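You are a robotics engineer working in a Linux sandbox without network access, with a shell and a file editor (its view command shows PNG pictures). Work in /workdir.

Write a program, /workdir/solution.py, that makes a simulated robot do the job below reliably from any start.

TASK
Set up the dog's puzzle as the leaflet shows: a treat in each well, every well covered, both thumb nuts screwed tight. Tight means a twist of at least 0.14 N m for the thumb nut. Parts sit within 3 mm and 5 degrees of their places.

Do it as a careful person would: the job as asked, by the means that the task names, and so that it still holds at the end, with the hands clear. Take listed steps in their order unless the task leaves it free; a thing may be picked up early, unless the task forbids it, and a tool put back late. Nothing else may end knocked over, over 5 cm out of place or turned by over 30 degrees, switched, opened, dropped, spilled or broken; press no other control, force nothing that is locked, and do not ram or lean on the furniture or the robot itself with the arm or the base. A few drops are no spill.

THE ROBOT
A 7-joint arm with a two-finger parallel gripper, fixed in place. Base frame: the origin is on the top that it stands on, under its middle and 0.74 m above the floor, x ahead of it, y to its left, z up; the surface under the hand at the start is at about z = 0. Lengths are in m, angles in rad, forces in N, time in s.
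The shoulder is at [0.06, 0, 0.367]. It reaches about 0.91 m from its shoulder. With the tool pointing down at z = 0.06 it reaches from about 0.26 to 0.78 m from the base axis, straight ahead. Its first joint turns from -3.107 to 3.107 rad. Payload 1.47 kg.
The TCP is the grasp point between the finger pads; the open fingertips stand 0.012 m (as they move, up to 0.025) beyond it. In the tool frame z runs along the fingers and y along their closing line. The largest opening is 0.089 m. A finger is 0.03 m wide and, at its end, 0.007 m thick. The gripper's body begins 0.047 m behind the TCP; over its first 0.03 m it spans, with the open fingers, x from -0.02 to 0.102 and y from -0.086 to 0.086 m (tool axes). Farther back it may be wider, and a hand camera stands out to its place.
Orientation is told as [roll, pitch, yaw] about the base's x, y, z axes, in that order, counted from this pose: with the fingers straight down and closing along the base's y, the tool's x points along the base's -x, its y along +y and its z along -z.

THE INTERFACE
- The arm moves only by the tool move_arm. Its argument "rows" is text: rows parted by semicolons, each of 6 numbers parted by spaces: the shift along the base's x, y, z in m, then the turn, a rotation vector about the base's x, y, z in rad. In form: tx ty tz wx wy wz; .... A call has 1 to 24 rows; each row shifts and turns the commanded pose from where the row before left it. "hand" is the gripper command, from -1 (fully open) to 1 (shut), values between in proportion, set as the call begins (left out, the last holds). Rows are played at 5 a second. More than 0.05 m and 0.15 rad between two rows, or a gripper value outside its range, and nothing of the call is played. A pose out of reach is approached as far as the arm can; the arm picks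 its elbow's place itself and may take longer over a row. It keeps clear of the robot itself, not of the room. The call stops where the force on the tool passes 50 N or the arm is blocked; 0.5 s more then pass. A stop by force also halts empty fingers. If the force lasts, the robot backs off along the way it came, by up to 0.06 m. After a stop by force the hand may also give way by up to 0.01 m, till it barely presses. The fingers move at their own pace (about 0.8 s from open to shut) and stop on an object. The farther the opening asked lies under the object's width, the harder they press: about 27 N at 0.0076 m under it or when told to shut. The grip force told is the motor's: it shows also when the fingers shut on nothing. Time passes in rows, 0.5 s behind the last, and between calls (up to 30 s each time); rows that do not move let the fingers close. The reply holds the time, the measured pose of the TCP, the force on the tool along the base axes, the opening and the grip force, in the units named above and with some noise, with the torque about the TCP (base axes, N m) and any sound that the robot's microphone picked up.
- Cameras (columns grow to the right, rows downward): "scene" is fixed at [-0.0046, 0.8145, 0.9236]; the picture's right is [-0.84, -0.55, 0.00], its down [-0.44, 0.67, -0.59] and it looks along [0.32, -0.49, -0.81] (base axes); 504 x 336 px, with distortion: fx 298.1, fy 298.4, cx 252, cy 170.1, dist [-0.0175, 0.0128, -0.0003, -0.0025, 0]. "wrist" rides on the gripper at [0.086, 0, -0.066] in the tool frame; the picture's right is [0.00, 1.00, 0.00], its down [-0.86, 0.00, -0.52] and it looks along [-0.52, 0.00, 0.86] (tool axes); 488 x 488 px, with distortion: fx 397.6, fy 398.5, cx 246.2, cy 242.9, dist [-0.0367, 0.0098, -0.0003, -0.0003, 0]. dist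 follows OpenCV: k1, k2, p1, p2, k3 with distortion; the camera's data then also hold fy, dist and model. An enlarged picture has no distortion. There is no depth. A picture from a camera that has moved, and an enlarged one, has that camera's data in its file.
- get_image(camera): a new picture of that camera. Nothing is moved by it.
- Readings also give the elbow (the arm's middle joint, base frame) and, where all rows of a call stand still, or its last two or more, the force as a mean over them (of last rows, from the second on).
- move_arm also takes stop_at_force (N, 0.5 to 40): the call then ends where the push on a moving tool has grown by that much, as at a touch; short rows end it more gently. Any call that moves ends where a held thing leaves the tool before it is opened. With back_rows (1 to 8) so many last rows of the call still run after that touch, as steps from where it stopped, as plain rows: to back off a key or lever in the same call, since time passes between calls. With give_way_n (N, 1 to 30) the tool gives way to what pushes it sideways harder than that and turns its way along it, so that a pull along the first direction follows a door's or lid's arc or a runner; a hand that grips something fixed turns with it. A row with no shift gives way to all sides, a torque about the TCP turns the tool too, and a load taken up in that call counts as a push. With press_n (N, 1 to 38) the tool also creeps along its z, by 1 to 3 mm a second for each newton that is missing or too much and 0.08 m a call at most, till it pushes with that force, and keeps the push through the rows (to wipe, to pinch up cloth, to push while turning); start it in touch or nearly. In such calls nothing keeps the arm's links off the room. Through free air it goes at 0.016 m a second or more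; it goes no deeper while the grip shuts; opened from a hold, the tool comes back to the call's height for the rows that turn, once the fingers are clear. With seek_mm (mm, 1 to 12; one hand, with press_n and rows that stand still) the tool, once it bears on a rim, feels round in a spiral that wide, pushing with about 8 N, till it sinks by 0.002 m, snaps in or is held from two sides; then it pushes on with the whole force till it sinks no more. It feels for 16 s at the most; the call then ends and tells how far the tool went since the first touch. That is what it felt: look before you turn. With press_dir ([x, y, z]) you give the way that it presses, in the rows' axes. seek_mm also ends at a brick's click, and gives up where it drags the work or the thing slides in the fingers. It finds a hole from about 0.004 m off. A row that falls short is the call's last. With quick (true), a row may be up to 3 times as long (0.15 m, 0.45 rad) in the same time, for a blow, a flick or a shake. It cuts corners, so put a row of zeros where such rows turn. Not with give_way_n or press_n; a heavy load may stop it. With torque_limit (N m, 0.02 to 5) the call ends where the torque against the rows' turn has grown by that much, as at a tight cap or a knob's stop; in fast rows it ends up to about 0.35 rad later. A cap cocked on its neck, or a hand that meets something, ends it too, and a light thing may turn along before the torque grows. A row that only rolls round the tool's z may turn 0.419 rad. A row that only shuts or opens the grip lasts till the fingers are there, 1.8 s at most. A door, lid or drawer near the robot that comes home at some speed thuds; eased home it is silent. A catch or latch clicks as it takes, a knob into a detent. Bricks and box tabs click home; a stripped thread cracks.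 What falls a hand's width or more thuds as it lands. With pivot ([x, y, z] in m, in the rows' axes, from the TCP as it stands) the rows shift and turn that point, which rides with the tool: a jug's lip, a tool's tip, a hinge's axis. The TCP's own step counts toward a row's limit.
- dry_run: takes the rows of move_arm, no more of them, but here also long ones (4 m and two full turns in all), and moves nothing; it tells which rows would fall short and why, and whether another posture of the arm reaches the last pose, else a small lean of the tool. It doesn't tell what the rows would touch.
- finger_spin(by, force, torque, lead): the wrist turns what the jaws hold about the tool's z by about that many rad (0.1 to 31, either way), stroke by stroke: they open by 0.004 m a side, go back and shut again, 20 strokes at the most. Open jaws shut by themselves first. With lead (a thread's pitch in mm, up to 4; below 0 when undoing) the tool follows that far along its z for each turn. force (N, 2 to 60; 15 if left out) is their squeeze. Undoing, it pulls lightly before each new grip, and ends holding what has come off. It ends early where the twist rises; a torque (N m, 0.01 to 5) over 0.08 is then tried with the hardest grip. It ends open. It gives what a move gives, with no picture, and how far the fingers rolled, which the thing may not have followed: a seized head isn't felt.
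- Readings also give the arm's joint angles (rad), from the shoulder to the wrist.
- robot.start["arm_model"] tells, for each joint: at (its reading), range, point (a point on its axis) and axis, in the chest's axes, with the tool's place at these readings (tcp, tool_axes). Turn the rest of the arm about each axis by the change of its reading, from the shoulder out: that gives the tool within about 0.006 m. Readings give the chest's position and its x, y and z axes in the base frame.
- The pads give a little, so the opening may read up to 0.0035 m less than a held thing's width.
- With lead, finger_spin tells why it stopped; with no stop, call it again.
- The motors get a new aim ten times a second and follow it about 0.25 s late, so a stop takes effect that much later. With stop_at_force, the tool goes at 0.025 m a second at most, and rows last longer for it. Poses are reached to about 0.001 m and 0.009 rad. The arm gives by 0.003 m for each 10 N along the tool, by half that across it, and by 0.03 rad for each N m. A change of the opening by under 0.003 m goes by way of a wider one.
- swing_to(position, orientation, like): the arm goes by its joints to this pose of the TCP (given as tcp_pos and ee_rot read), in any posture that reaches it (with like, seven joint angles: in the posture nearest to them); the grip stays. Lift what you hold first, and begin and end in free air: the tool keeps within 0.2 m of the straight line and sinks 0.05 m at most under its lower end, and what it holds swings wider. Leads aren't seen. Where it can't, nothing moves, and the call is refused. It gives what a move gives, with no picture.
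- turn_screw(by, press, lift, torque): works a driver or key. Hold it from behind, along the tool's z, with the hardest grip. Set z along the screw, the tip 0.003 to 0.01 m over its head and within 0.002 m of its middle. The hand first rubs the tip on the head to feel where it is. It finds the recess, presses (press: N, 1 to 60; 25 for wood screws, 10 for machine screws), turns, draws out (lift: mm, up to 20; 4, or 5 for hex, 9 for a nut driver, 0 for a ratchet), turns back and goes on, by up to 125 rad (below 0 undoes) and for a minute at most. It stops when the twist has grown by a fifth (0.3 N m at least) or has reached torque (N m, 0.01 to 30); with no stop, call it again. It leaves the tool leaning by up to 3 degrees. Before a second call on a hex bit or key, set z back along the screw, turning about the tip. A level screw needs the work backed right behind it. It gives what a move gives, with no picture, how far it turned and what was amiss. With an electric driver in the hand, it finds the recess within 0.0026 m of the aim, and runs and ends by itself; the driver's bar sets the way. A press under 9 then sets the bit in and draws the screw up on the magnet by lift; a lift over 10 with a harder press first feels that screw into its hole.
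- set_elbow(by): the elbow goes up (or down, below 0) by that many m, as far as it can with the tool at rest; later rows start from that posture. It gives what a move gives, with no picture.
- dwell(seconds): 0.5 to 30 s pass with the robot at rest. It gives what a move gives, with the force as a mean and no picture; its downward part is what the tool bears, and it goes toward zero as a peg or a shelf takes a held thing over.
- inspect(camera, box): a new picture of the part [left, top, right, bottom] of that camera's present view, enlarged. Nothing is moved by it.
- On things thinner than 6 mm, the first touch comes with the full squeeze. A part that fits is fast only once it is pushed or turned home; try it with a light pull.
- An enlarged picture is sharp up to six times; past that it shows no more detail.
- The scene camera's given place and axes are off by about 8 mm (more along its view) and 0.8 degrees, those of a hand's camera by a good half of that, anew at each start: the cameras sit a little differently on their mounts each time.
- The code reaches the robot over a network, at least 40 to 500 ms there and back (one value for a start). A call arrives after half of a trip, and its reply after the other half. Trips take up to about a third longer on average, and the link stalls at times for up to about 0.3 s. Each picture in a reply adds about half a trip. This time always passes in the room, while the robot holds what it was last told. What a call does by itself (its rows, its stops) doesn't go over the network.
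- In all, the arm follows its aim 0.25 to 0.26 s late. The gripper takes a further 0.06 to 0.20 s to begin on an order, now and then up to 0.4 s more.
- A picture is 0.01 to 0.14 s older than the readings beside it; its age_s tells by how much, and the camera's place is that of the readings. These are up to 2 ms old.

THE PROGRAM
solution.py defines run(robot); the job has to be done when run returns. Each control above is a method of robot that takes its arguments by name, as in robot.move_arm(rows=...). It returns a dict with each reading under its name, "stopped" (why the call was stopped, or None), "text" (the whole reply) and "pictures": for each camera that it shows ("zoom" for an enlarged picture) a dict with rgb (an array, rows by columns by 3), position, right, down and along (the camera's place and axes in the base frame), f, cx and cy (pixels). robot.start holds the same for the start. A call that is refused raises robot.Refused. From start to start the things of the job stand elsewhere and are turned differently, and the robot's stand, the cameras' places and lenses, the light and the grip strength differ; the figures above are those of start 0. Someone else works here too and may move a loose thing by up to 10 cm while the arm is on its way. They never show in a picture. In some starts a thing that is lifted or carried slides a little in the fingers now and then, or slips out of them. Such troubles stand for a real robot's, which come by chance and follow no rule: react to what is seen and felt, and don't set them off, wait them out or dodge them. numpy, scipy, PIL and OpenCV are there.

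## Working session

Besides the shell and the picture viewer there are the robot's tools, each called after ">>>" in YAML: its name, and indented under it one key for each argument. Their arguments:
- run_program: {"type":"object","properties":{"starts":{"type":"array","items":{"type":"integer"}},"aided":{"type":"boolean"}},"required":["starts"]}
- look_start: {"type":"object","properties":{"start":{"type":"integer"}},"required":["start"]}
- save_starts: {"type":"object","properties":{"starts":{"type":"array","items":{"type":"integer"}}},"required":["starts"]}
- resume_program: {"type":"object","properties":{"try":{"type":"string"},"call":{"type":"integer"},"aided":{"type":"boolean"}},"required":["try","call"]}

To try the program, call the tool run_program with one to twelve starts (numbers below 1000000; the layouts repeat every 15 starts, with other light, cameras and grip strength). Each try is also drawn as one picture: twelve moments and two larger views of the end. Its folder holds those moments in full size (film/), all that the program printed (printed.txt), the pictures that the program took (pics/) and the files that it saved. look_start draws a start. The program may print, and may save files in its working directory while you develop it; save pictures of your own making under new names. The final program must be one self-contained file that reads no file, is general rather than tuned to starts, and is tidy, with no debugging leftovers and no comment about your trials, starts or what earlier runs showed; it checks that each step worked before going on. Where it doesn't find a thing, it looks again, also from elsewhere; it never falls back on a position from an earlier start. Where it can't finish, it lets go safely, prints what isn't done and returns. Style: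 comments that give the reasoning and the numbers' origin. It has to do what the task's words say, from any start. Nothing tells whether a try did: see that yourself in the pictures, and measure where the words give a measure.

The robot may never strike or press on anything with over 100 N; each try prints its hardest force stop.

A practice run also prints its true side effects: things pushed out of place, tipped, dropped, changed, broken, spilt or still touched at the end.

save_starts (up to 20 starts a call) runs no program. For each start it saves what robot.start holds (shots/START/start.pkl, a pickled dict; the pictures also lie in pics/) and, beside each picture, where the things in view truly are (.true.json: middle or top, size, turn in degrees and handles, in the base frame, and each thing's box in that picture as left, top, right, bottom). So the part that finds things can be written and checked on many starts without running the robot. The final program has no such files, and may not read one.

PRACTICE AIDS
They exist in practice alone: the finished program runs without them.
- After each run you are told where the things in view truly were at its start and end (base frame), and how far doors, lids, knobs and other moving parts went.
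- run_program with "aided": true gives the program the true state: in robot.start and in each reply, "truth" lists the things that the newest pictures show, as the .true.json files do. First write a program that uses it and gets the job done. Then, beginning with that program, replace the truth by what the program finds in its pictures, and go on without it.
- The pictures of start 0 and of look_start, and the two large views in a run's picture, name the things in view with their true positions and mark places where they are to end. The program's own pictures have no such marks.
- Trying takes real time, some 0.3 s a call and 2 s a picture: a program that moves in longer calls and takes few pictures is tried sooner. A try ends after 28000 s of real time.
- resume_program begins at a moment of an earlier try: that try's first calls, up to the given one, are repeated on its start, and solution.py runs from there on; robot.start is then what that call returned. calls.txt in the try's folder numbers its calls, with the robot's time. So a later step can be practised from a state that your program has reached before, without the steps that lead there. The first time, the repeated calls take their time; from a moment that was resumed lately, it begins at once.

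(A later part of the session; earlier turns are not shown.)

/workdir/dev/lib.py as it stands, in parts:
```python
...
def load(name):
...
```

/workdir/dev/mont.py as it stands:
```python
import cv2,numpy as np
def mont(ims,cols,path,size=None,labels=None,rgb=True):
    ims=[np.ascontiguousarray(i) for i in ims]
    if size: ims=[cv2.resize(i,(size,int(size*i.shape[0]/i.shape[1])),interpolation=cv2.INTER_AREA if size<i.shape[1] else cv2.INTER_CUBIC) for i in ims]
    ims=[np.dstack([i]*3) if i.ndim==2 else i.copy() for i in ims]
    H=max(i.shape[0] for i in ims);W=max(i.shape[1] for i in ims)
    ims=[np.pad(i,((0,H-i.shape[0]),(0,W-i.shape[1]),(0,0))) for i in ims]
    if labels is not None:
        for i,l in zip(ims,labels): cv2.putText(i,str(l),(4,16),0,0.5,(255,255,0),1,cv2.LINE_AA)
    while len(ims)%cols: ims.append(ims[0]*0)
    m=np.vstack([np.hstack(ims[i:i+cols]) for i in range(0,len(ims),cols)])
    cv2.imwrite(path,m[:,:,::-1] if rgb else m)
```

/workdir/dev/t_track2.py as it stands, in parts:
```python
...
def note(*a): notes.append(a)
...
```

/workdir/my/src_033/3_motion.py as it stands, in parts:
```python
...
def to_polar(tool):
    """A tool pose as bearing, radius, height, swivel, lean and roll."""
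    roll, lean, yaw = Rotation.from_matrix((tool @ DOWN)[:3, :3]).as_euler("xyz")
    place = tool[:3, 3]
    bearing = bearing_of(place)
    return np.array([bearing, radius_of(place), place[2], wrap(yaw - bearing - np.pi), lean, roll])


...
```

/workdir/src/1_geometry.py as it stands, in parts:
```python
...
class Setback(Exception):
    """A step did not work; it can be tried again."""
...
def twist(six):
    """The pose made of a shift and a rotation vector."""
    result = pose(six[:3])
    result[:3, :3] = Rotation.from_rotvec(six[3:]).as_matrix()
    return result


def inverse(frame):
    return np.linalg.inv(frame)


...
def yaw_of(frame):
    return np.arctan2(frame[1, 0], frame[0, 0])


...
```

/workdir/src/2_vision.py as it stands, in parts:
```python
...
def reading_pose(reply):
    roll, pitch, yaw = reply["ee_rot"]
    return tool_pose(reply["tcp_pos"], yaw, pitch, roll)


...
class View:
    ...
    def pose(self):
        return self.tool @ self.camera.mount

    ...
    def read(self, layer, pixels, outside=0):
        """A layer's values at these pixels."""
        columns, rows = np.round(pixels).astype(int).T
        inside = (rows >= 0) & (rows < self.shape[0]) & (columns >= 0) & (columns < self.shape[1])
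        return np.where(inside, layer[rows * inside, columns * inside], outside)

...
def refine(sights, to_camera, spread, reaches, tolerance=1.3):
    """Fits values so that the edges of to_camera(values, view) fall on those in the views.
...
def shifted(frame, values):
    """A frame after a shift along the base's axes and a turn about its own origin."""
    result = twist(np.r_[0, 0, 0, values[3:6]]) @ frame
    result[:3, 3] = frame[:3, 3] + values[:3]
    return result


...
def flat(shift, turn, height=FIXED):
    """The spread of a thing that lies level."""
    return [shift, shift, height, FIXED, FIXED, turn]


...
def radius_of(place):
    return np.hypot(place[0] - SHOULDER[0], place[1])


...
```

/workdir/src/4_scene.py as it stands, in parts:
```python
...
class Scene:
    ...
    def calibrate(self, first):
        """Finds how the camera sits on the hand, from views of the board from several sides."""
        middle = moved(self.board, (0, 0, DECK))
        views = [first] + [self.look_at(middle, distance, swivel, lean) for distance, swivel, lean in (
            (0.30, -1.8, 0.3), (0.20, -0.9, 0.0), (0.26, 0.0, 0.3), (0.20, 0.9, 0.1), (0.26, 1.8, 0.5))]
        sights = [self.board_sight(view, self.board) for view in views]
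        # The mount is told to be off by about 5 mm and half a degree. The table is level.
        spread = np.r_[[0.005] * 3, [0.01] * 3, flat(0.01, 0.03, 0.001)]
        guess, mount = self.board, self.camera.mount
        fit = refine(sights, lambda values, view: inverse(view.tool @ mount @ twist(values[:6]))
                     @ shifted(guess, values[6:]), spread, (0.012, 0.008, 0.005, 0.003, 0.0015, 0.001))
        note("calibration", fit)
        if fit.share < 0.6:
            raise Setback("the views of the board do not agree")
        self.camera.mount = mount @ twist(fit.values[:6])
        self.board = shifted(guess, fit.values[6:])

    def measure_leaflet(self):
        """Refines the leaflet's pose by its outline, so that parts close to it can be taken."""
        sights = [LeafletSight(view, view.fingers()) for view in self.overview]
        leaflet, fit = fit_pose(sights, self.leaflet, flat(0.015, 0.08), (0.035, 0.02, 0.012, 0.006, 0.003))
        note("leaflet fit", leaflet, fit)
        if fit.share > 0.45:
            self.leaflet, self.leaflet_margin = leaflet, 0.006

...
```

```bash
cd /workdir && python3 - <<'EOF'
p='src/4_scene.py'
s=open(p).read()
i=s.index("        # The mount is told to be off by about 5 mm")
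j=s.index("    def measure_leaflet")
s=s[:i]+'''        # The mount is told to be off by about 5 mm, more along its view, and half a degree. The table is level.
        spread = np.r_[0.005, 0.005, 0.012, [0.01] * 3, flat(0.01, 0.03, 0.001)]
        # Seen from opposite sides such errors add up, so the search begins wide and narrows slowly.
        reaches = (0.03, 0.03, 0.02, 0.02, 0.012, 0.012, 0.008, 0.005, 0.003, 0.0015, 0.001)
        mount, board, results = self.camera.mount, self.board, []
        for _ in range(3):
            level = pose((*board[:2, 3], 0), yaw_of(board))
            fit = refine(sights, lambda values, view: inverse(view.tool @ mount @ twist(values[:6]))
                         @ shifted(level, values[6:]), spread, reaches)
            note("calibration", fit)
            mount, board = mount @ twist(fit.values[:6]), shifted(level, fit.values[6:])
            results.append((fit.share, mount, board))
            if fit.share > 0.92:
                break
        share, mount, board = max(results, key=lambda result: result[0])
        if share < 0.83:  # at least five of the six views have to agree
            raise Setback("the views of the board do not agree")
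        self.camera.mount, self.board = mount, board

'''+s[j:]
open(p,'w').write(s)
EOF
cat dev/show.py | head -40; python3 dev/show.py 034_start201 505 550 -c 2>&1 | cut -c1-200 | tail -60
```

```text
"""show.py RUN [from to] [-p] : notes of a run; -p montage of pictures"""
import sys,pickle,glob
sys.path.insert(0,'dev')
from mont import mont
exec(open('src/1_geometry.py').read()); exec(open('src/2_vision.py').read())
np.set_printoptions(precision=1,suppress=True,linewidth=200)
args=[a for a in sys.argv[1:] if not a.startswith('-')]; opts=[a for a in sys.argv[1:] if a.startswith('-')]
run=sorted(glob.glob(f'runs/{args[0]}*'),key=len)[0]
L=pickle.load(open(run+'/log.pkl','rb'))
a,b=(int(args[1]),int(args[2])) if len(args)>2 else (0,9999)
only=[o[3:].split(',') for o in opts if o.startswith('-k=')]
def fmt(x,held=False):
    if isinstance(x,np.ndarray) and x.shape==(4,4):
        r=np.degrees(Rotation.from_matrix((DOWN@x if held else x)[:3,:3]).as_euler('xyz'))
        return f'{1000*x[:3,3]}{r}'
    if isinstance(x,np.ndarray): return str(1000*x)
    if isinstance(x,dict): return f"s{x['share']}/m{x['misfit']}"+(f" d{1000*x['values']}" if '-v' in opts else '')
    if isinstance(x,list): return '['+' '.join(fmt(y) for y in x)+']'
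    if isinstance(x,float): return f'{x:.4g}'
    return str(x)[:70]
if '-q' not in opts:
  for n in L['notes']:
    if a<=n[0]<=b and (not only or n[1] in only[0]): print(n[0],*[fmt(x,n[1]=='held') for x in n[1:]])
if '-c' in opts:
    for e in L['log']:
        if a<=e['n']<=b:
            r=e['reply']; k={k:(v if k!='rows' else v.count(';')+1) for k,v in e['args'].items()}
            print(e['n'],e['call'],e['stack'][1:4],k,1000*np.array(r['tcp_pos']) if 'tcp_pos' in r else r['text'][:60],r.get('wrist_force',''),r.get('finger_gap',''),(r.get('stopped') or '')[:80])
if '-p' in opts:
    P=[(e['n'],list(e['reply']['pictures'].values())[0]['rgb']) for e in L['log'] if e['call'] in('get_image','inspect') and a<=e['n']<=b]
    cols=4 if len(P)>6 else min(3,len(P))
    mont([p[1] for p in P],cols,'my/show.png',size=380 if cols==4 else 488,labels=[p[0] for p in P])
521 lowered [0.4 0.2 7.4] [1.3 -0.3 -2.8] stopped in row 7: the force on the tool changed by as much as was aske
522 spin 2.793 2 0.0437 0.0068 [ 1.2 -3.4 35.3] None
525 track [ 537.9 -247.2    1.3][ -0.  -0. -54.] s0.99/m0.51
527 spin 0 0 0.0001 0.0068 [-0.1 -0.4 34.5] the jaws are shut, and hold nothing
530 track [ 537.7 -246.8    1.3][ -0.   -0.  -54.2] s0.93/m0.46
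530 fitted right thumb nut [0.1 0.1 6.3][-0.  0. -0.] s0.18/m1.68 0.2924
534 track [ 538.1 -247.1    1.3][ -0.   -0.  -54.3] s1.0/m0.18
534 fitted right thumb nut [-0.3 -0.1  7.7][ 0. -0.  0.] s0.59/m0.94 0.03333
538 track [ 537.9 -247.5    1.3][ -0.   -0.  -54.2] s0.95/m0.3
538 fitted right thumb nut [-0.6  0.   5. ][ 0. -0. -0.] s0.4/m1.31 0.06448
543 track [ 538.5 -246.9    1.3][ -0.   -0.  -54.3] s1.0/m0.2
543 fitted right thumb nut [-0.3 -0.4  1.1][ 0. -0.  0.] s0.51/m1.15 0.01275
543 setback the right thumb nut is not where it was put
544 elbow [ 0.3  1.  -0.9  1.5  0.4  0.9  1.3] [ 0.   0.8 -0.4  1.5 -0.2  0.8  1.6] [ 0.4 -0.1  0.5] None
505 get_image ['_picture', 'look_at', 'examine'] {'camera': 'wrist'} taken   
506 set_elbow ['travel', 'reach_for', 'pick'] {'by': 0.3} [ 291.4 -162.8  174.2] [-0.5, 0.7, 0.9] 0.046 
507 dry_run ['can_follow', 'travel', 'reach_for'] {'rows': 10} every row is in reach   
508 move_arm ['travel', 'reach_for', 'pick'] {'rows': 10, 'hand': -0.03603603603603611} [ 294.7 -167.1   71.1] [-0.5, -0.2, 0.1] 0.046 
509 get_image ['_picture', 'pick', 'fetch'] {'camera': 'wrist'} taken   
510 move_arm ['line', 'pick', 'fetch'] {'rows': 1} [ 293.9 -167.3   72.1] [-0.8, -0.6, 0.0] 0.046 
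511 move_arm ['line', 'touch', 'pick'] {'rows': 15, 'stop_at_force': 3.0} [ 294.2 -166.4   27.6] [-0.5, 0.3, -0.7] 0.046 
512 move_arm ['pick', 'fetch', 'fill'] {'rows': 1, 'hand': 1.0} [ 294.2 -166.4   27.6] [-0.9, 0.2, 0.5] 0.0288 
513 move_arm ['line', 'pick', 'fetch'] {'rows': 4} [ 293.3 -168.2   72.4] [0.3, -0.1, 0.4] 0.0288 
514 dry_run ['can_follow', 'travel', 'bring'] {'rows': 24} every row is in reach   
515 move_arm ['travel', 'bring', 'put_nut'] {'rows': 24} [ 634.3 -307.5  116.4] [0.3, -0.5, 0.4] 0.0288 
516 move_arm ['travel', 'bring', 'put_nut'] {'rows': 3} [ 634.5 -307.7  112.3] [-0.1, -0.2, -0.4] 0.0288 
517 get_image ['_picture', 'bring', 'put_nut'] {'camera': 'wrist'} taken   
518 move_arm ['line', 'touch', 'bring'] {'rows': 7, 'stop_at_force': 3.0} [ 635.  -307.1   80.7] [0.2, -0.5, -0.3] 0.0288 
519 get_image ['_picture', 'bring', 'put_nut'] {'camera': 'wrist'} taken   
520 move_arm ['line', 'touch', 'bring'] {'rows': 1, 'stop_at_force': 3.0} [ 634.9 -307.    80.3] [0.2, 0.9, -0.2] 0.0288 
521 move_arm ['line', 'touch', 'lower'] {'rows': 15, 'stop_at_force': 3.0} [ 634.5 -307.    75.8] [1.3, -0.3, -2.8] 0.0288 stopped in row 7: the force on the tool changed by as much as was asked; the 
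522 finger_spin ['put_nut', 'fill', 'persist'] {'by': 2.8000000000000003, 'force': 15, 'torque': 0.2, 'lead': 1.25} [ 632.5 -309.7   77.6] [0.8, 0.9, -0.2] 0.0437 
523 move_arm ['screw', 'put_nut', 'fill'] {'rows': 24} [ 633.4 -307.9   78.5] [0.8, -0.4, 0.1] 0.0437 
524 move_arm ['screw', 'put_nut', 'fill'] {'rows': 9} [ 634.8 -306.5   77. ] [-0.1, 0.0, -0.7] 0.0437 
525 get_image ['_picture', 'screw', 'put_nut'] {'camera': 'wrist'} taken   
526 move_arm ['line', 'screw', 'put_nut'] {'rows': 1} [ 633.4 -307.2   76.9] [0.3, -0.2, 0.6] 0.0437 
527 finger_spin ['put_nut', 'fill', 'persist'] {'by': 2.8000000000000003, 'force': 15, 'torque': 0.2, 'lead': 1.25} [ 633.2 -307.7   76.8] [-0.3, 0.4, 0.1] 0.0001 the jaws are shut, and hold nothing
528 move_arm ['let_go', 'screw', 'put_nut'] {'rows': 1, 'hand': -0.03603603603603589} [ 633.3 -307.7   76.7] [-0.9, 0.3, -0.5] 0.0461 
529 move_arm ['line', 'let_go', 'screw'] {'rows': 4} [ 633.  -307.5  121.8] [0.3, 0.0, -0.2] 0.0461 
530 get_image ['_picture', 'check', 'fill'] {'camera': 'wrist'} taken   
531 dry_run ['can_follow', 'travel', 'look_at'] {'rows': 18} every row is in reach   
532 move_arm ['travel', 'look_at', 'check'] {'rows': 20} [ 608.2 -293.1  151.8] [0.9, -0.3, -0.7] 0.0461 
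533 get_image ['_picture', 'look_at', 'check'] {'camera': 'wrist'} taken   
534 get_image ['_picture', 'check', 'fill'] {'camera': 'wrist'} taken   
535 dry_run ['can_follow', 'travel', 'look_at'] {'rows': 16} every row is in reach   
536 move_arm ['travel', 'look_at', 'check'] {'rows': 18} [ 612.8 -329.   151.9] [0.0, -0.4, 0.1] 0.0461 
537 get_image ['_picture', 'look_at', 'check'] {'camera': 'wrist'} taken   
538 get_image ['_picture', 'check', 'fill'] {'camera': 'wrist'} taken   
539 dry_run ['can_follow', 'travel', 'look_at'] {'rows': 24} every row is in reach   
540 move_arm ['travel', 'look_at', 'check'] {'rows': 24} [ 637.  -284.1  151.4] [0.2, -0.4, -0.1] 0.0461 
541 move_arm ['travel', 'look_at', 'check'] {'rows': 8} [ 640.1 -279.2  151.6] [0.5, 0.2, 0.3] 0.0461 
542 get_image ['_picture', 'look_at', 'check'] {'camera': 'wrist'} taken   
543 get_image ['_picture', 'check', 'fill'] {'camera': 'wrist'} taken   
544 set_elbow ['travel', 'look_at', 'examine_fallen'] {'by': 0.3} [ 640.4 -279.   151.9] [0.0, -0.6, 0.0] 0.0461 
545 dry_run ['can_follow', 'travel', 'look_at'] {'rows': 7} every row is in reach   
546 move_arm ['travel', 'look_at', 'examine_fallen'] {'rows': 9} [ 640.7 -281.3  330.2] [-1.2, -0.1, 0.8] 0.0459 
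547 get_image ['_picture', 'look_at', 'examine_fallen'] {'camera': 'wrist'} taken   
548 dry_run ['can_follow', 'travel', 'look_at'] {'rows': 8} every row is in reach   
549 move_arm ['travel', 'look_at', 'examine_fallen'] {'rows': 10} [ 603.5 -342.5  156.9] [-0.4, -0.4, 0.6] 0.0465 
550 get_image ['_picture', 'look_at', 'examine_fallen'] {'camera': 'wrist'} taken   
```

```bash
cd /workdir && python3 dev/show.py 034_start201 516 548 -p -k=held,track | head -8; cat > dev/t_nut.py <<'EOF'
exec(open('dev/lib.py').read())
import os
for r in sys.argv[1:]:
  for d in sorted(glob.glob(f'runs/{r}*')):
    if not os.path.exists(d+'/log.pkl'): continue
    L=pickle.load(open(d+'/log.pkl','rb')); N=L['notes']; E={e['n']:e for e in L['log']}
    for i,n in enumerate(N):
        if n[1]=='lowered' and i+1<len(N) and N[i+1][1]=='spin':
            sp=[]
            for m in N[i+1:]:
                if m[1]=='spin': sp.append(m)
                elif m[1]!='track': break
            h=[m for m in N[:i] if m[1]=='held'][-1][3]
            e=E[n[0]]['reply']
            print(d[5:8],d[14:],n[0],'r%.2f'%radius_of(e['tcp_pos']),'held',(1000*h[:2,3]).round(1),'low',(1000*n[2]).round(1),'first',(1000*sp[0][6]).round(1),'2nd',(1000*sp[1][6]).round(1) if len(sp)>1 else None,len(sp),'max %.1f'%max(1000*np.linalg.norm(m[6][:2]) for m in sp),(sp[-1][7] or '')[:12])
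EOF
python3 dev/t_nut.py 034 030
```

```text
517 held thumb nut [ 0.7 -0.1 26.2][  -0.1   -0.3 -134.9] s1.0/m0.17 [ 0.9 -0.  27.6][  -0.    -0.2 -134.9]
517 track [ 538.6 -247.     1.3][ -0.   -0.  -53.7] s0.99/m0.29
519 held thumb nut [ 0.7 -0.  26.1][  -0.2   -0.3 -134.9] s0.87/m0.42 [ 0.9 -0.  27.6][  -0.    -0.2 -134.9]
519 track [ 538.4 -247.1    1.3][ -0.   -0.  -53.6] s1.0/m0.48
525 track [ 537.9 -247.2    1.3][ -0.  -0. -54.] s0.99/m0.51
530 track [ 537.7 -246.8    1.3][ -0.   -0.  -54.2] s0.93/m0.46
534 track [ 538.1 -247.1    1.3][ -0.   -0.  -54.3] s1.0/m0.18
538 track [ 537.9 -247.5    1.3][ -0.   -0.  -54.2] s0.95/m0.3
034 200 396 r0.40 held [0.4 0.1] low [0.3 0.4 7. ] first [-1.  -0.7 34.6] 2nd [-1.5 -0.9 34.8] 14 max 1.9 the twist at
034 200 457 r0.34 held [-0.4  0.1] low [0.5 0.1 6.9] first [-0.1 -0.9 34.5] 2nd [-0.1 -0.5 34. ] 14 max 1.4 the twist at
034 201 459 r0.47 held [ 0.8 -0. ] low [-0.9  0.3  6.6] first [-1.5  0.9 34.1] 2nd [-0.7  0.1 33.7] 14 max 1.8 the twist at
034 201 521 r0.65 held [ 0.7 -0. ] low [0.4 0.2 7.4] first [ 1.2 -3.4 35.3] 2nd [-0.1 -0.4 34.5] 2 max 3.6 the jaws are
034 201 588 r0.65 held [-0.6 -0. ] low [ 0.3 -0.3  6.8] first [ 0.6 -0.4 33.7] 2nd [ 0.2  0.7 33.5] 14 max 0.9 the twist at
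034 202 319 r0.35 held [ 0.9 -0.2] low [-1.6  0.4  7.2] first [-0.7 -0.5 34.4] 2nd [-1.2 -0.2 34. ] 14 max 1.8 the twist at
034 202 400 r0.52 held [ 1.1 -0.1] low [ 0.7 -0.3  7.2] first [ 0.1  0.6 35. ] 2nd [ 0.8 -0.4 34.3] 14 max 1.2 the twist at
034 203 366 r0.35 held [ 0. -0.] low [-0.4  0.6  7.1] first [ 0.4 -0.2 33.9] 2nd [-1.  -0.3 33.8] 14 max 1.3 the twist at
034 203 429 r0.49 held [ 0.4 -0.1] low [ 0.2 -0.1  6.8] first [ 0.   0.4 33.4] 2nd [-0.3  0.7 33.1] 14 max 0.7 the twist at
034 204 362 r0.41 held [-0.3  0. ] low [-0.3  0.6  7.1] first [ 0.8 -0.  36.9] 2nd [-1.5  0.8 34.3] 14 max 1.7 the twist at
034 204 423 r0.57 held [0.1 0.1] low [-0.1 -0.1  7.4] first [-0.6  0.5 35.8] 2nd [-0.5  0.4 34.6] 15 max 2.2 the twist at
034 205 462 r0.39 held [0.8 0.2] low [ 0.1 -0.7  6.7] first [-0.5 -0.9 33.3] 2nd [-0.2 -0.8 32.6] 14 max 3.1 the twist at
034 205 515 r0.50 held [0.3 0.1] low [-0.2  0.1  6.8] first [ 0.4 -0.4 33.4] 2nd [ 0.2 -0.5 33.6] 14 max 1.1 the twist at
034 206 328 r0.41 held [0.1 0.1] low [ 0.6 -0.2  7.4] first [ 0.2 -0.5 34.7] 2nd [-0.9 -0.2 33.5] 14 max 1.0 the twist at
034 206 390 r0.55 held [0.9 0. ] low [0.1 0.2 7.4] first [ 0.4 -0.2 34.1] 2nd [-0.3 -1.5 33.5] 14 max 1.5 the twist at
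034 207 406 r0.33 held [-0.6 -0. ] low [-0.5  0.1  7.1] first [-0.5 -0.6 35.1] 2nd [-0.3 -0.4 34.3] 14 max 1.4 the twist at
034 207 466 r0.44 held [-0.1 -0.1] low [0.1 0.8 7.2] first [ 1.4 -0.3 34.8] 2nd [ 1.2  1.  34.1] 14 max 2.0 the twist at
034 208 334 r0.34 held [ 0.5 -0.2] low [ 0.1 -0.7  6.9] first [ 0.5  0.7 33.6] 2nd [ 0.3  1.2 33.5] 14 max 1.3 the twist at
034 208 396 r0.49 held [ 0.2 -0.1] low [-0.2  0.3  6.8] first [-0.4  0.3 33.8] 2nd [-0.1  0.4 33.7] 14 max 0.9 the twist at
034 209 325 r0.34 held [ 0.1 -0.2] low [0.5 0.7 6.9] first [-0.1  0.2 33.5] 2nd [ 0.2 -0.2 33.6] 14 max 1.2 the twist at
034 209 388 r0.50 held [-0.1 -0.1] low [0.2 0.  6.9] first [-0.2 -1.3 33.4] 2nd [ 0.1 -0.2 34.2] 14 max 1.4 the twist at
034 210 431 r0.49 held [0.5 0. ] low [0.1 0.4 6.8] first [-0.4 -0.1 33.3] 2nd [-0.5  0.  33.1] 14 max 0.8 the twist at
034 210 515 r0.34 held [ 0.4 -0. ] low [ 0.2 -0.   7. ] first [-0.   0.2 33.8] 2nd [ 0.8  0.6 32.7] 14 max 1.2 the twist at
030 100 352 r0.39 held [0.1 0.1] low [-0.3  0.2  6.9] first [ 1.  -0.4 35.1] 2nd [-0.2  0.2 34.4] 14 max 1.3 the twist at
030 100 413 r0.50 held [0.2 0.1] low [0.4 0.5 9. ] first [ 0.1  1.1 35.8] 2nd [ 0.  -1.3 46.3] 2 max 1.3 the grip shu
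030 100 480 r0.50 held [-0.3  0.1] low [ 0.1 -0.5  9. ] first [ 0.2 -0.5 35.9] 2nd [ 0.4 -0.8 38.9] 2 max 0.9 the jaws are
030 100 545 r0.50 held [-0.   0.1] low [0.  0.5 7.1] first [ 1.3 -0.5 34.4] 2nd [ 0.6 -0.3 34.2] 14 max 1.9 the twist at
030 101 373 r0.41 held [ 0.  -0.1] low [-0.5 -0.4  7.1] first [-0.3  0.  34.7] 2nd [-0.1  0.2 33.7] 14 max 1.1 the twist at
030 101 437 r0.55 held [ 0.2 -0. ] low [-0.3 -0.2  6.6] first [ 0.4  0.2 33.6] 2nd [ 0.2  1.  34.4] 14 max 1.1 the twist at
030 102 370 r0.33 held [ 0.2 -0.1] low [ 0.  -0.3  7. ] first [-0.8 -0.3 33.5] 2nd [-0.2 -0.1 33.6] 14 max 1.0 the twist at
030 102 434 r0.44 held [ 0.5 -0.2] low [0.1 0.7 7. ] first [ 0.6  0.5 33.3] 2nd [ 0.4  0.3 33.3] 14 max 1.5 the twist at
030 103 450 r0.35 held [-0.3 -0.2] low [ 0.5 -0.7  6.8] first [ 0.   0.1 34.3] 2nd [ 0.8 -0.1 33.8] 14 max 1.1 the twist at
030 103 513 r0.49 held [ 0.8 -0.2] low [ 0.4 -0.6  7. ] first [ 0.2 -0.7 35. ] 2nd [ 1.3 -1.4 33.9] 14 max 2.5 the twist at
030 104 334 r0.34 held [ 0.7 -0.1] low [0.1 0.4 6.8] first [ 0.8 -0.6 34.7] 2nd [-0.1  0.2 33.7] 14 max 1.2 the twist at
030 104 396 r0.50 held [-0.3 -0.1] low [-0.1 -0.5  7.2] first [ 1.3 -1.  34.2] 2nd [ 1.2 -0.8 33.5] 14 max 2.0 the twist at
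030 105 381 r0.49 held [-1.2 -0.2] low [-0.3  0.2  6.8] first [ 0.3  1.6 35.4] 2nd [ 0.3  0.8 33.4] 14 max 1.7 the twist at
030 105 505 r0.34 held [-0.7 -0.2] low [-0.7 -0.1  7. ] first [ 0.9  0.5 33.2] 2nd [-0.2 -0.6 32. ] 14 max 1.7 the twist at
030 106 352 r0.42 held [0.3 0.2] low [0.9 0.3 7.3] first [ 0.3  0.9 35.5] 2nd [ 0.5  0.6 35.3] 14 max 1.6 the twist at
030 106 415 r0.21 held [-0.2  0.2] low [-0.2 -0.2  7.1] first [ 0.2  0.3 36.5] 2nd [ 0.7 -1.3 33.8] 14 max 4.2 the twist at
030 107 356 r0.29 held [-0.8 -0.4] low [-0.4  0.   6.9] first [ 0.2 -1.2 33.3] 2nd [-2.3 -0.3 32.8] 14 max 2.5 the twist at
030 107 419 r0.44 held [-0.1 -0.4] low [0.7 0.4 7. ] first [ 1.2  0.2 32.9] 2nd [ 0.6  0.7 33.8] 14 max 2.0 the twist at
030 108 352 r0.34 held [ 0.5 -0.1] low [-0.8  0.2  6.8] first [-0.5 -0.4 32.8] 2nd [-0.2 -1.2 33.4] 14 max 1.2 the twist at
030 108 413 r0.52 held [ 0.3 -0.1] low [-0.2  0.1  7.1] first [ 0.  -0.3 33.9] 2nd [-0.1  0.1 33.6] 14 max 1.3 the twist at
030 109 399 r0.39 held [-0.8  0.2] low [0.6 0.3 7.3] first [-0.3 -0.8 34. ] 2nd [-0.5 -0.7 33.5] 14 max 1.8 the twist at
030 109 479 r0.49 held [-0.2  0.2] low [-0.1  0.5  6.9] first [-0.3  0.1 35.3] 2nd [-0.5  0.7 34.5] 14 max 1.5 the twist at
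030 110 425 r0.40 held [ 0.5 -0.1] low [0.3 0.6 6.9] first [-0.2  0.1 33.3] 2nd [-0.1  0.4 33.5] 14 max 1.2 the twist at
030 110 486 r0.34 held [-0.2 -0.1] low [-0.  -0.   7.3] first [ 0.8 -0.2 33.3] 2nd [ 1.8 -1.  33.5] 14 max 2.7 the twist at
030 112 315 r0.35 held [ 0.7 -0. ] low [ 0.1 -0.6  8.5] first [ 0.5  0.5 37.4] 2nd [ 0.2 -0.9 35. ] 15 max 1.5 the twist at
030 112 400 r0.52 held [ 1.3 -0.1] low [-0.2  0.1  7.2] first [-0.7  0.7 35. ] 2nd [ 0.3 -1.  35.1] 14 max 1.1 the twist at
```

View /workdir/my/show.png

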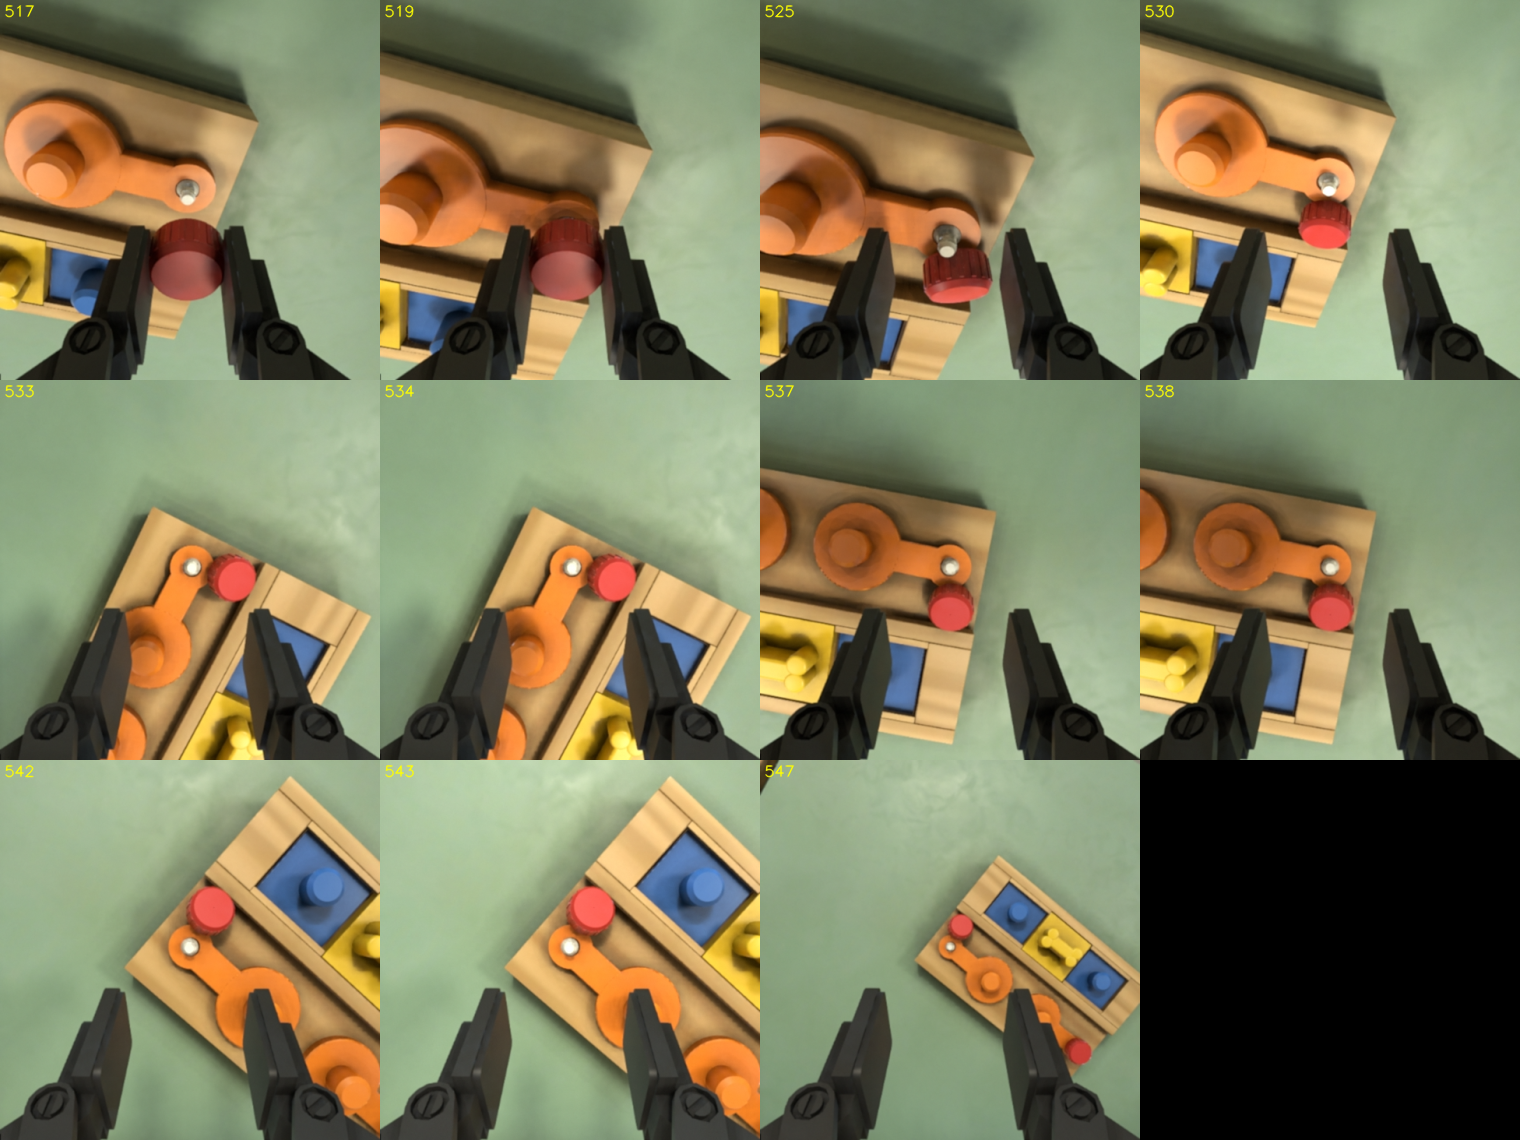

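```bash
cd /workdir && cat > dev/t_nut2.py <<'EOF'
exec(open('dev/lib.py').read())
import os,collections
C=collections.Counter()
for r in sys.argv[1:]:
  for d in sorted(glob.glob(f'runs/{r}*')):
    if not os.path.exists(d+'/log.pkl'): continue
    L=pickle.load(open(d+'/log.pkl','rb')); N=L['notes']; E={e['n']:e for e in L['log']}
    for i,n in enumerate(N):
        if n[1]=='lowered' and i+1<len(N) and N[i+1][1]=='spin':
            a,b=E[n[0]]['reply'],E[N[i+1][0]]['reply']
            C[b['strokes']]+=1
            if b['strokes']!=1 or d.endswith('201'): print(d[5:],n[0],b['strokes'],round(b['time']-a['time'],1),'dz %.1f'%(1000*(b['tcp_pos'][2]-a['tcp_pos'][2])),'j',np.array(a['joint angles']),np.array(b['joint angles']),a['wrist_force'],a['torque'])
    if d.endswith('201'): print(E[522]['reply']['text'][:700])
print(C)
EOF
python3 dev/t_nut2.py 034 030
```

```text
034_start200 396 2 8.1 dz -0.6 j [-0.9  0.3  0.1  2.5 -0.1  0.3 -1.4] [-0.2  0.4 -0.5  2.5  0.5  0.3  1. ] [0.6, -0.3, 0.1] [0.11, 0.06, 0.02]
034_start200 457 2 8.1 dz -0.5 j [-1.   0.2 -0.3  2.7  0.3  0.2 -1.6] [-0.5  0.3 -0.7  2.7  0.8  0.3  0.8] [0.4, 0.5, 0.6] [0.01, -0.01, -0.02]
034_start201 459 2 8.2 dz 0.9 j [-0.9  0.6  0.6  2.2 -0.7  0.5 -0.9] [-0.2  0.5 -0.1  2.2  0.1  0.4  1.3] [-1.5, -0.9, -0.8] [-0.01, 0.03, 0.02]
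034_start201 521 2 8.6 dz 1.8 j [-0.4  1.  -0.1  1.4  0.1  0.8 -1.5] [-0.2  1.  -0.5  1.3  0.5  0.9  1.1] [1.3, -0.3, -2.8] [0.06, 0.02, -0.03]
034_start201 588 2 8.3 dz -0.6 j [-0.7  1.   0.3  1.3 -0.3  0.9 -1.2] [-0.3  1.  -0.3  1.3  0.3  0.9  1.2] [1.0, -0.5, -2.7] [0.03, 0.01, -0.02]
time: 1088.7
tcp_pos: [0.6325, -0.3097, 0.0776]
ee_rot: [-0.002, 0.007, 1.258]
wrist_force: [0.8, 0.9, -0.2]
mean force: [0.0, 0.04, -0.08]
torque: [0.0, 0.03, 0.01]
finger_gap: 0.0437
grasp_force: 0.1
joint angles: [-0.154, 1.019, -0.489, 1.34, 0.522, 0.906, 1.119]
elbow: [0.3296, -0.066, 0.4829]
chest position: [-0.0002, 0.0001, 0.3672]
chest axes: [[1.0, 0.0, 0.0], [0.0, 1.0, 0.0], [0.0, 0.0, 1.0]]
fingers rolled: 2.793
strokes: 2
034_start202 319 2 8.1 dz -0.5 j [-0.5  0.3  0.4  2.7 -0.4  0.3 -1.1] [ 0.1  0.2 -0.1  2.7  0.2  0.2  1.3] [-2.2, -0.3, 0.8] [0.01, 0.03, -0.03]
034_start202 400 2 8.3 dz -0.8 j [-0.3  0.6 -0.1  2.   0.1  0.5 -1.4] [ 0.2  0.7 -0.5  2.   0.5  0.6  1. ] [-0.2, 0.8, -0.8] [-0.02, 0.01, -0.03]
034_start203 366 2 8.1 dz -0.5 j [-0.8  0.3  0.3  2.7 -0.3  0.2 -1.2] [-0.1  0.3 -0.3  2.7  0.3  0.2  1.1] [0.0, 1.6, -2.5] [-0.08, 0.06, 0.01]
034_start203 429 2 8.2 dz -0.5 j [ 1.3 -0.9 -2.2  2.1 -1.1  0.8 -0.7] [ 1.5 -0.7 -2.4  2.1 -0.9  0.7  2. ] [0.0, -0.1, 1.2] [-0.01, -0.02, 0.0]
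034_start204 362 2 8.3 dz 1.1 j [-1.6  0.5  0.7  2.4 -0.8  0.5 -0.8] [-0.7  0.4 -0.1  2.5  0.1  0.3  1.3] [-1.2, 1.0, -3.3] [-0.05, -0.03, 0.04]
034_start204 423 2 8.2 dz 0.9 j [-1.   0.7 -0.1  1.8  0.1  0.6 -1.5] [-0.5  0.8 -0.6  1.8  0.6  0.8  1. ] [0.7, -1.9, -1.6] [-0.07, -0.02, 0.01]
034_start205 462 3 17.0 dz -0.6 j [-1.5 -0.4  2.7  2.5  0.4  0.3 -1.7] [-1.4 -0.4  2.6  2.5  0.6  0.4 -0.1] [-1.8, -0.2, -0.9] [-0.02, -0.01, -0.01]
034_start205 515 2 8.3 dz -0.6 j [-1.9 -0.6  2.6  2.1  0.6  0.6 -1.8] [-1.4 -1.   2.1  2.   1.2  1.   0.7] [-1.1, -0.7, 0.3] [0.0, 0.01, 0.01]
034_start206 328 2 8.1 dz -0.2 j [ 0.2  0.4  0.3  2.4 -0.4  0.4 -1.1] [ 0.8  0.4 -0.2  2.5  0.2  0.3  1.3] [1.5, 1.3, -3.0] [0.0, -0.01, 0.02]
034_start206 390 2 8.3 dz -0.5 j [ 0.7  0.7  0.3  1.9 -0.3  0.6 -1.2] [ 1.1  0.7 -0.2  1.9  0.2  0.6  1.3] [-0.7, 0.1, 0.6] [0.06, 0.02, 0.04]
034_start207 406 2 8.3 dz 0.1 j [-0.9  0.2  0.3  2.7 -0.3  0.2 -1.2] [-0.2  0.2 -0.3  2.7  0.3  0.2  1.2] [0.4, 2.4, -1.4] [0.02, -0.02, -0.02]
034_start207 466 2 8.8 dz -0.6 j [-0.3  0.4  0.2  2.4 -0.2  0.4 -1.3] [ 0.3  0.4 -0.4  2.3  0.4  0.4  1.1] [-1.5, 0.1, 0.7] [0.0, 0.01, -0.03]
034_start208 334 2 8.6 dz 0.3 j [ 1.1  0.2 -0.1  2.7  0.1  0.2 -1.5] [ 1.4  0.3 -0.3  2.7  0.4  0.2  1.1] [-0.5, -0.5, -1.3] [-0.02, 0.01, 0.0]
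034_start208 396 2 8.4 dz -0.1 j [ 0.6  0.5 -0.   2.2  0.   0.5 -1.4] [ 1.   0.6 -0.4  2.1  0.4  0.5  1.1] [0.9, -0.2, -0.7] [0.0, -0.01, 0.03]
034_start209 325 2 8.1 dz -0.4 j [-0.6  0.2 -0.1  2.7  0.1  0.2 -1.5] [-0.   0.3 -0.5  2.7  0.6  0.3  1. ] [0.6, 0.8, -0.1] [0.02, -0.01, -0.01]
034_start209 388 2 8.2 dz -0.5 j [-1.1  0.5  0.1  2.1 -0.1  0.5 -1.3] [-0.5  0.6 -0.5  2.1  0.5  0.5  1. ] [0.4, -1.3, -1.5] [-0.02, -0.01, 0.05]
034_start210 431 2 8.2 dz -0.7 j [ 0.5  0.6  0.5  2.1 -0.5  0.5 -1. ] [ 1.   0.5 -0.   2.1  0.1  0.5  1.4] [0.4, 0.5, -0.5] [0.01, 0.01, -0.05]
034_start210 515 2 8.3 dz 0.1 j [ 1.3  0.3 -0.6  2.7  0.6  0.3 -1.9] [ 1.4  0.3 -0.7  2.6  0.7  0.3  0.9] [-0.1, 0.0, 0.0] [0.02, -0.01, -0.01]
030_start100 352 2 8.1 dz -0.5 j [ 0.7  0.4  0.4  2.5 -0.4  0.3 -1.1] [ 1.2  0.3 -0.1  2.5  0.1  0.3  1.3] [-0.4, -0.2, -1.4] [0.01, 0.02, -0.01]
030_start100 413 2 8.1 dz -0.9 j [ 0.3  0.6  0.4  2.1 -0.5  0.5 -1.1] [ 0.9  0.6 -0.1  2.1  0.2  0.5  1.3] [-0.5, 0.2, 0.2] [-0.02, 0.0, -0.01]
030_start100 480 2 8.3 dz -0.8 j [ 0.6  0.6  0.2  2.1 -0.2  0.5 -1.3] [ 1.   0.6 -0.3  2.1  0.3  0.5  1.2] [-0.5, -0.2, -0.6] [0.02, 0.03, 0.02]
030_start100 545 2 8.1 dz -0.5 j [ 0.5  0.6  0.2  2.1 -0.2  0.5 -1.3] [ 1.   0.6 -0.2  2.1  0.3  0.5  1.2] [0.2, 0.8, 0.1] [-0.03, 0.02, -0.01]
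030_start101 373 2 8.5 dz -0.1 j [ 2.7 -0.6 -2.2  2.4 -1.   0.6 -0.7] [ 2.8 -0.6 -2.3  2.4 -0.9  0.6  2.1] [-0.8, 0.6, -0.8] [0.04, 0.02, -0.01]
030_start101 437 2 8.5 dz -0.6 j [ 1.1  0.7 -0.2  1.9  0.2  0.6 -1.6] [ 1.3  0.7 -0.4  1.9  0.5  0.6  1.1] [-0.8, -0.6, 1.0] [-0.01, 0.04, 0.01]
030_start102 370 2 8.5 dz -0.3 j [-0.8  0.2  0.2  2.7 -0.2  0.2 -1.2] [-0.1  0.2 -0.4  2.7  0.4  0.2  1.1] [-0.1, 0.4, -2.3] [0.01, -0.02, -0.02]
030_start102 434 2 8.5 dz -0.2 j [-0.5  0.4  0.3  2.4 -0.4  0.4 -1.1] [ 0.2  0.4 -0.2  2.4  0.3  0.4  1.2] [0.0, -0.1, -2.4] [-0.04, 0.01, 0.0]
030_start103 450 2 8.3 dz -0.4 j [ 0.9  0.2  0.1  2.7 -0.1  0.2 -1.3] [ 1.2  0.2 -0.2  2.7  0.2  0.2  1.2] [0.4, 0.8, -3.0] [-0.03, 0.03, -0.01]
030_start103 513 2 8.3 dz 0.2 j [ 0.9  0.5 -0.2  2.1  0.3  0.5 -1.6] [ 1.1  0.6 -0.5  2.1  0.5  0.5  1. ] [1.8, 0.3, -2.9] [-0.02, 0.04, -0.02]
030_start104 334 2 8.2 dz -0.4 j [-0.6  0.2  0.   2.7 -0.   0.2 -1.4] [-0.   0.3 -0.5  2.7  0.5  0.3  1. ] [-0.2, 1.6, -1.2] [-0.04, 0.01, 0.01]
030_start104 396 2 8.2 dz -0.8 j [-1.   0.5  0.   2.1 -0.   0.5 -1.4] [-0.5  0.6 -0.5  2.1  0.6  0.6  1. ] [0.3, -1.7, -0.7] [-0.01, 0.02, 0.0]
030_start105 381 2 8.1 dz -0.5 j [ 0.2  0.7  0.7  2.1 -0.8  0.6 -0.9] [ 0.8  0.5  0.1  2.1 -0.1  0.5  1.5] [-0.3, -0.5, 0.2] [0.03, 0.02, 0.01]
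030_start105 505 2 8.4 dz -0.6 j [ 0.2  0.3  0.3  2.7 -0.3  0.2 -1.2] [ 0.8  0.2 -0.2  2.7  0.2  0.2  1.3] [-0.3, -0.4, -1.5] [-0.05, -0.04, -0.01]
030_start106 352 2 8.1 dz 0.3 j [-0.1  0.4 -0.5  2.4  0.6  0.4 -1.8] [ 0.2  0.6 -0.8  2.4  0.8  0.5  0.8] [-0.1, -0.1, -1.8] [0.03, -0.03, 0.02]
030_start106 415 2 8.1 dz 1.4 j [-0.5 -0.  -0.3  3.1 -0.2  0.  -1.3] [-0.8 -0.   0.3  3.1  0.3  0.1  1.2] [0.8, -0.7, -5.5] [-0.01, -0.02, 0.0]
030_start107 356 2 8.3 dz -1.5 j [ 2.  -0.4 -2.1  2.8 -1.1  0.4 -0.6] [ 2.2 -0.3 -2.2  2.8 -1.   0.3  2.1] [0.0, 0.3, 1.4] [0.0, 0.09, 0.04]
030_start107 419 2 8.2 dz -0.9 j [ 0.3  0.5 -0.4  2.3  0.5  0.4 -1.7] [ 0.6  0.6 -0.7  2.3  0.7  0.5  0.9] [0.9, -0.8, -1.8] [0.0, -0.02, -0.03]
030_start108 352 2 8.5 dz -0.5 j [ 0.2  0.2 -0.2  2.7  0.3  0.2 -1.6] [ 0.5  0.3 -0.6  2.7  0.6  0.3  0.9] [0.4, 0.3, -3.2] [-0.04, 0.0, 0.01]
030_start108 413 2 8.4 dz -0.6 j [-0.5  0.6  0.1  2.  -0.1  0.5 -1.3] [ 0.1  0.7 -0.4  2.   0.5  0.6  1.1] [0.5, -0.5, -1.6] [0.0, -0.02, 0.02]
030_start109 399 2 8.5 dz 0.0 j [ 1.1  0.4 -0.4  2.5  0.5  0.3 -1.8] [ 1.3  0.4 -0.6  2.5  0.7  0.4  0.9] [0.7, 0.7, -3.3] [0.03, -0.02, 0.0]
030_start109 479 2 8.5 dz -0.5 j [ 0.7  0.6 -0.5  2.1  0.5  0.5 -1.7] [ 0.8  0.6 -0.6  2.1  0.7  0.6  0.9] [-1.1, -1.3, -0.5] [0.01, -0.01, 0.0]
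030_start110 425 2 8.2 dz -0.5 j [-1.2  0.4  0.3  2.5 -0.4  0.3 -1.1] [-0.4  0.4 -0.3  2.5  0.4  0.3  1.1] [1.0, 1.3, -0.7] [0.07, -0.04, -0.02]
030_start110 486 2 8.2 dz -1.6 j [-1.   0.2 -0.3  2.7  0.3  0.2 -1.6] [-0.5  0.3 -0.7  2.7  0.8  0.3  0.8] [-1.5, -0.9, -2.9] [0.01, 0.0, 0.0]
030_start112 315 2 8.3 dz -0.4 j [ 0.1  0.2 -0.1  2.7  0.1  0.2 -1.5] [ 0.6  0.3 -0.5  2.7  0.5  0.3  1. ] [-0.3, -0.4, -0.1] [0.0, -0.01, 0.01]
030_start112 400 2 8.4 dz 0.0 j [-0.3  0.6  0.   2.  -0.   0.5 -1.4] [ 0.1  0.7 -0.5  2.   0.5  0.6  1. ] [-0.4, -0.2, -0.5] [0.0, -0.02, -0.01]
Counter({2: 48, 3: 1})
```

```bash
cd /workdir && cat > dev/t_block.py <<'EOF'
exec(open('dev/lib.py').read())
import os
for r in sys.argv[1:]:
  for d in sorted(glob.glob(f'runs/{r}*')):
    if not os.path.exists(d+'/log.pkl'): continue
    L=pickle.load(open(d+'/log.pkl','rb')); E={e['n']:e for e in L['log']}
    last=None
    for n in L['notes']:
        if n[1]=='setback' and ('blocked' in n[2] or 'fell short' in n[2]):
            e=E[n[0]]; rep=e['reply']; prev=[E[m]['reply'] for m in range(1,n[0]) if 'tcp_pos' in E[m]['reply']][-1]
            print(d[5:],n[0],e['stack'][1:5],n[2][:40],'rows',e['args'].get('rows','').count(';')+1)
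            print('   from',np.round(to_polar(reading_pose(prev)),2).tolist(),np.array(prev['joint angles']),'to',np.round(to_polar(reading_pose(rep)),2).tolist(),np.array(rep['joint angles']),rep['wrist_force'])
EOF
python3 dev/t_block.py 034 030
```

```text
034_start200 115 ['travel', 'reach_for', 'pick', 'fetch'] stopped in row 14: the arm was blocked ( rows 20
   from [0.34, 0.25, 0.17, 1.22, 0.35, 0.0] [ 0.  -0.5  0.1  3.   0.7  0.7 -2. ] to [0.37, 0.25, 0.1, 0.11, 0.08, -0.0] [-0.2 -0.1  0.7  3.   0.6  0.1 -0.5] [-0.6, 0.6, 0.8]
034_start200 122 ['travel', 'reach_for', 'pick', 'fetch'] stopped in row 14: the arm was blocked ( rows 20
   from [0.35, 0.25, 0.17, 1.23, 0.35, -0.0] [ 0.1 -0.5  0.1  3.   0.6  0.7 -1.9] to [0.36, 0.25, 0.1, 0.16, 0.09, 0.0] [-0.1 -0.1  0.7  3.   0.7  0.1 -0.6] [-0.2, 0.2, -0.2]
034_start205 118 ['line', 'touch', 'pick', 'fetch'] the arm fell short rows 16
   from [1.79, 0.3, 0.08, -0.57, 0.0, 0.0] [-0.7 -0.2  2.6  2.8  0.4  0.2  0.3] to [1.79, 0.3, 0.04, -0.57, 0.0, 0.0] [-1.1 -0.3  3.1  2.8  0.6  0.   0.1] [-1.1, -0.2, 0.5]
034_start205 196 ['line', 'touch', 'pick', 'fetch'] stopped in row 2: the arm was blocked (a rows 16
   from [0.74, 0.19, 0.08, -0.46, -0.3, 0.0] [-1.6  0.   2.3  3.   0.2  0.5  0.2] to [0.74, 0.19, 0.08, -0.46, -0.3, 0.0] [-1.6  0.   2.3  3.   0.2  0.5  0.2] [-0.3, 0.0, -0.4]
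034_start210 72 ['line', 'touch', 'pick', 'fetch'] the arm fell short rows 15
   from [1.18, 0.25, 0.08, -0.9, 0.0, 0.0] [ 0.4  0.1  0.6  3.  -0.4  0.1  1.2] to [1.18, 0.25, 0.04, -0.9, 0.0, 0.0] [ 1.1  0.3 -0.1  2.9 -1.  -0.   1.7] [-0.9, 0.2, 0.2]
034_start210 494 ['travel', 'look_at', 'examine', 'fetch'] stopped in row 4: the arm was blocked (a rows 8
   from [1.43, 0.33, 0.08, 0.14, 0.3, 0.0] [ 1.3  0.3  0.   2.9 -0.2 -0.4 -0.1] to [1.43, 0.33, 0.11, 0.14, 0.31, 0.0] [ 0.4  0.2  1.2  2.8  1.2 -0.2 -1.2] [-0.3, 0.5, -0.2]
030_start105 50 ['line', 'touch', 'pick', 'fetch'] the arm fell short rows 16
   from [1.18, 0.25, 0.08, -0.89, 0.0, -0.0] [-0.5  0.6  1.3  2.9 -1.4  0.5  1.8] to [1.18, 0.25, 0.05, -0.89, 0.0, -0.0] [-0.3  0.6  1.1  2.8 -1.6  0.6  2. ] [-0.2, 0.1, 0.6]
030_start110 191 ['line', 'touch', 'pick', 'fetch'] the arm fell short rows 15
   from [-0.54, 0.13, 0.07, -0.03, -0.45, 0.0] [-0.3 -0.  -0.3  3.   0.   0.6  0. ] to [-0.54, 0.12, 0.04, -0.04, -0.45, 0.0] [-0.3  0.2 -0.2  3.   0.2  0.4 -0.1] [0.0, -0.8, -0.7]
```

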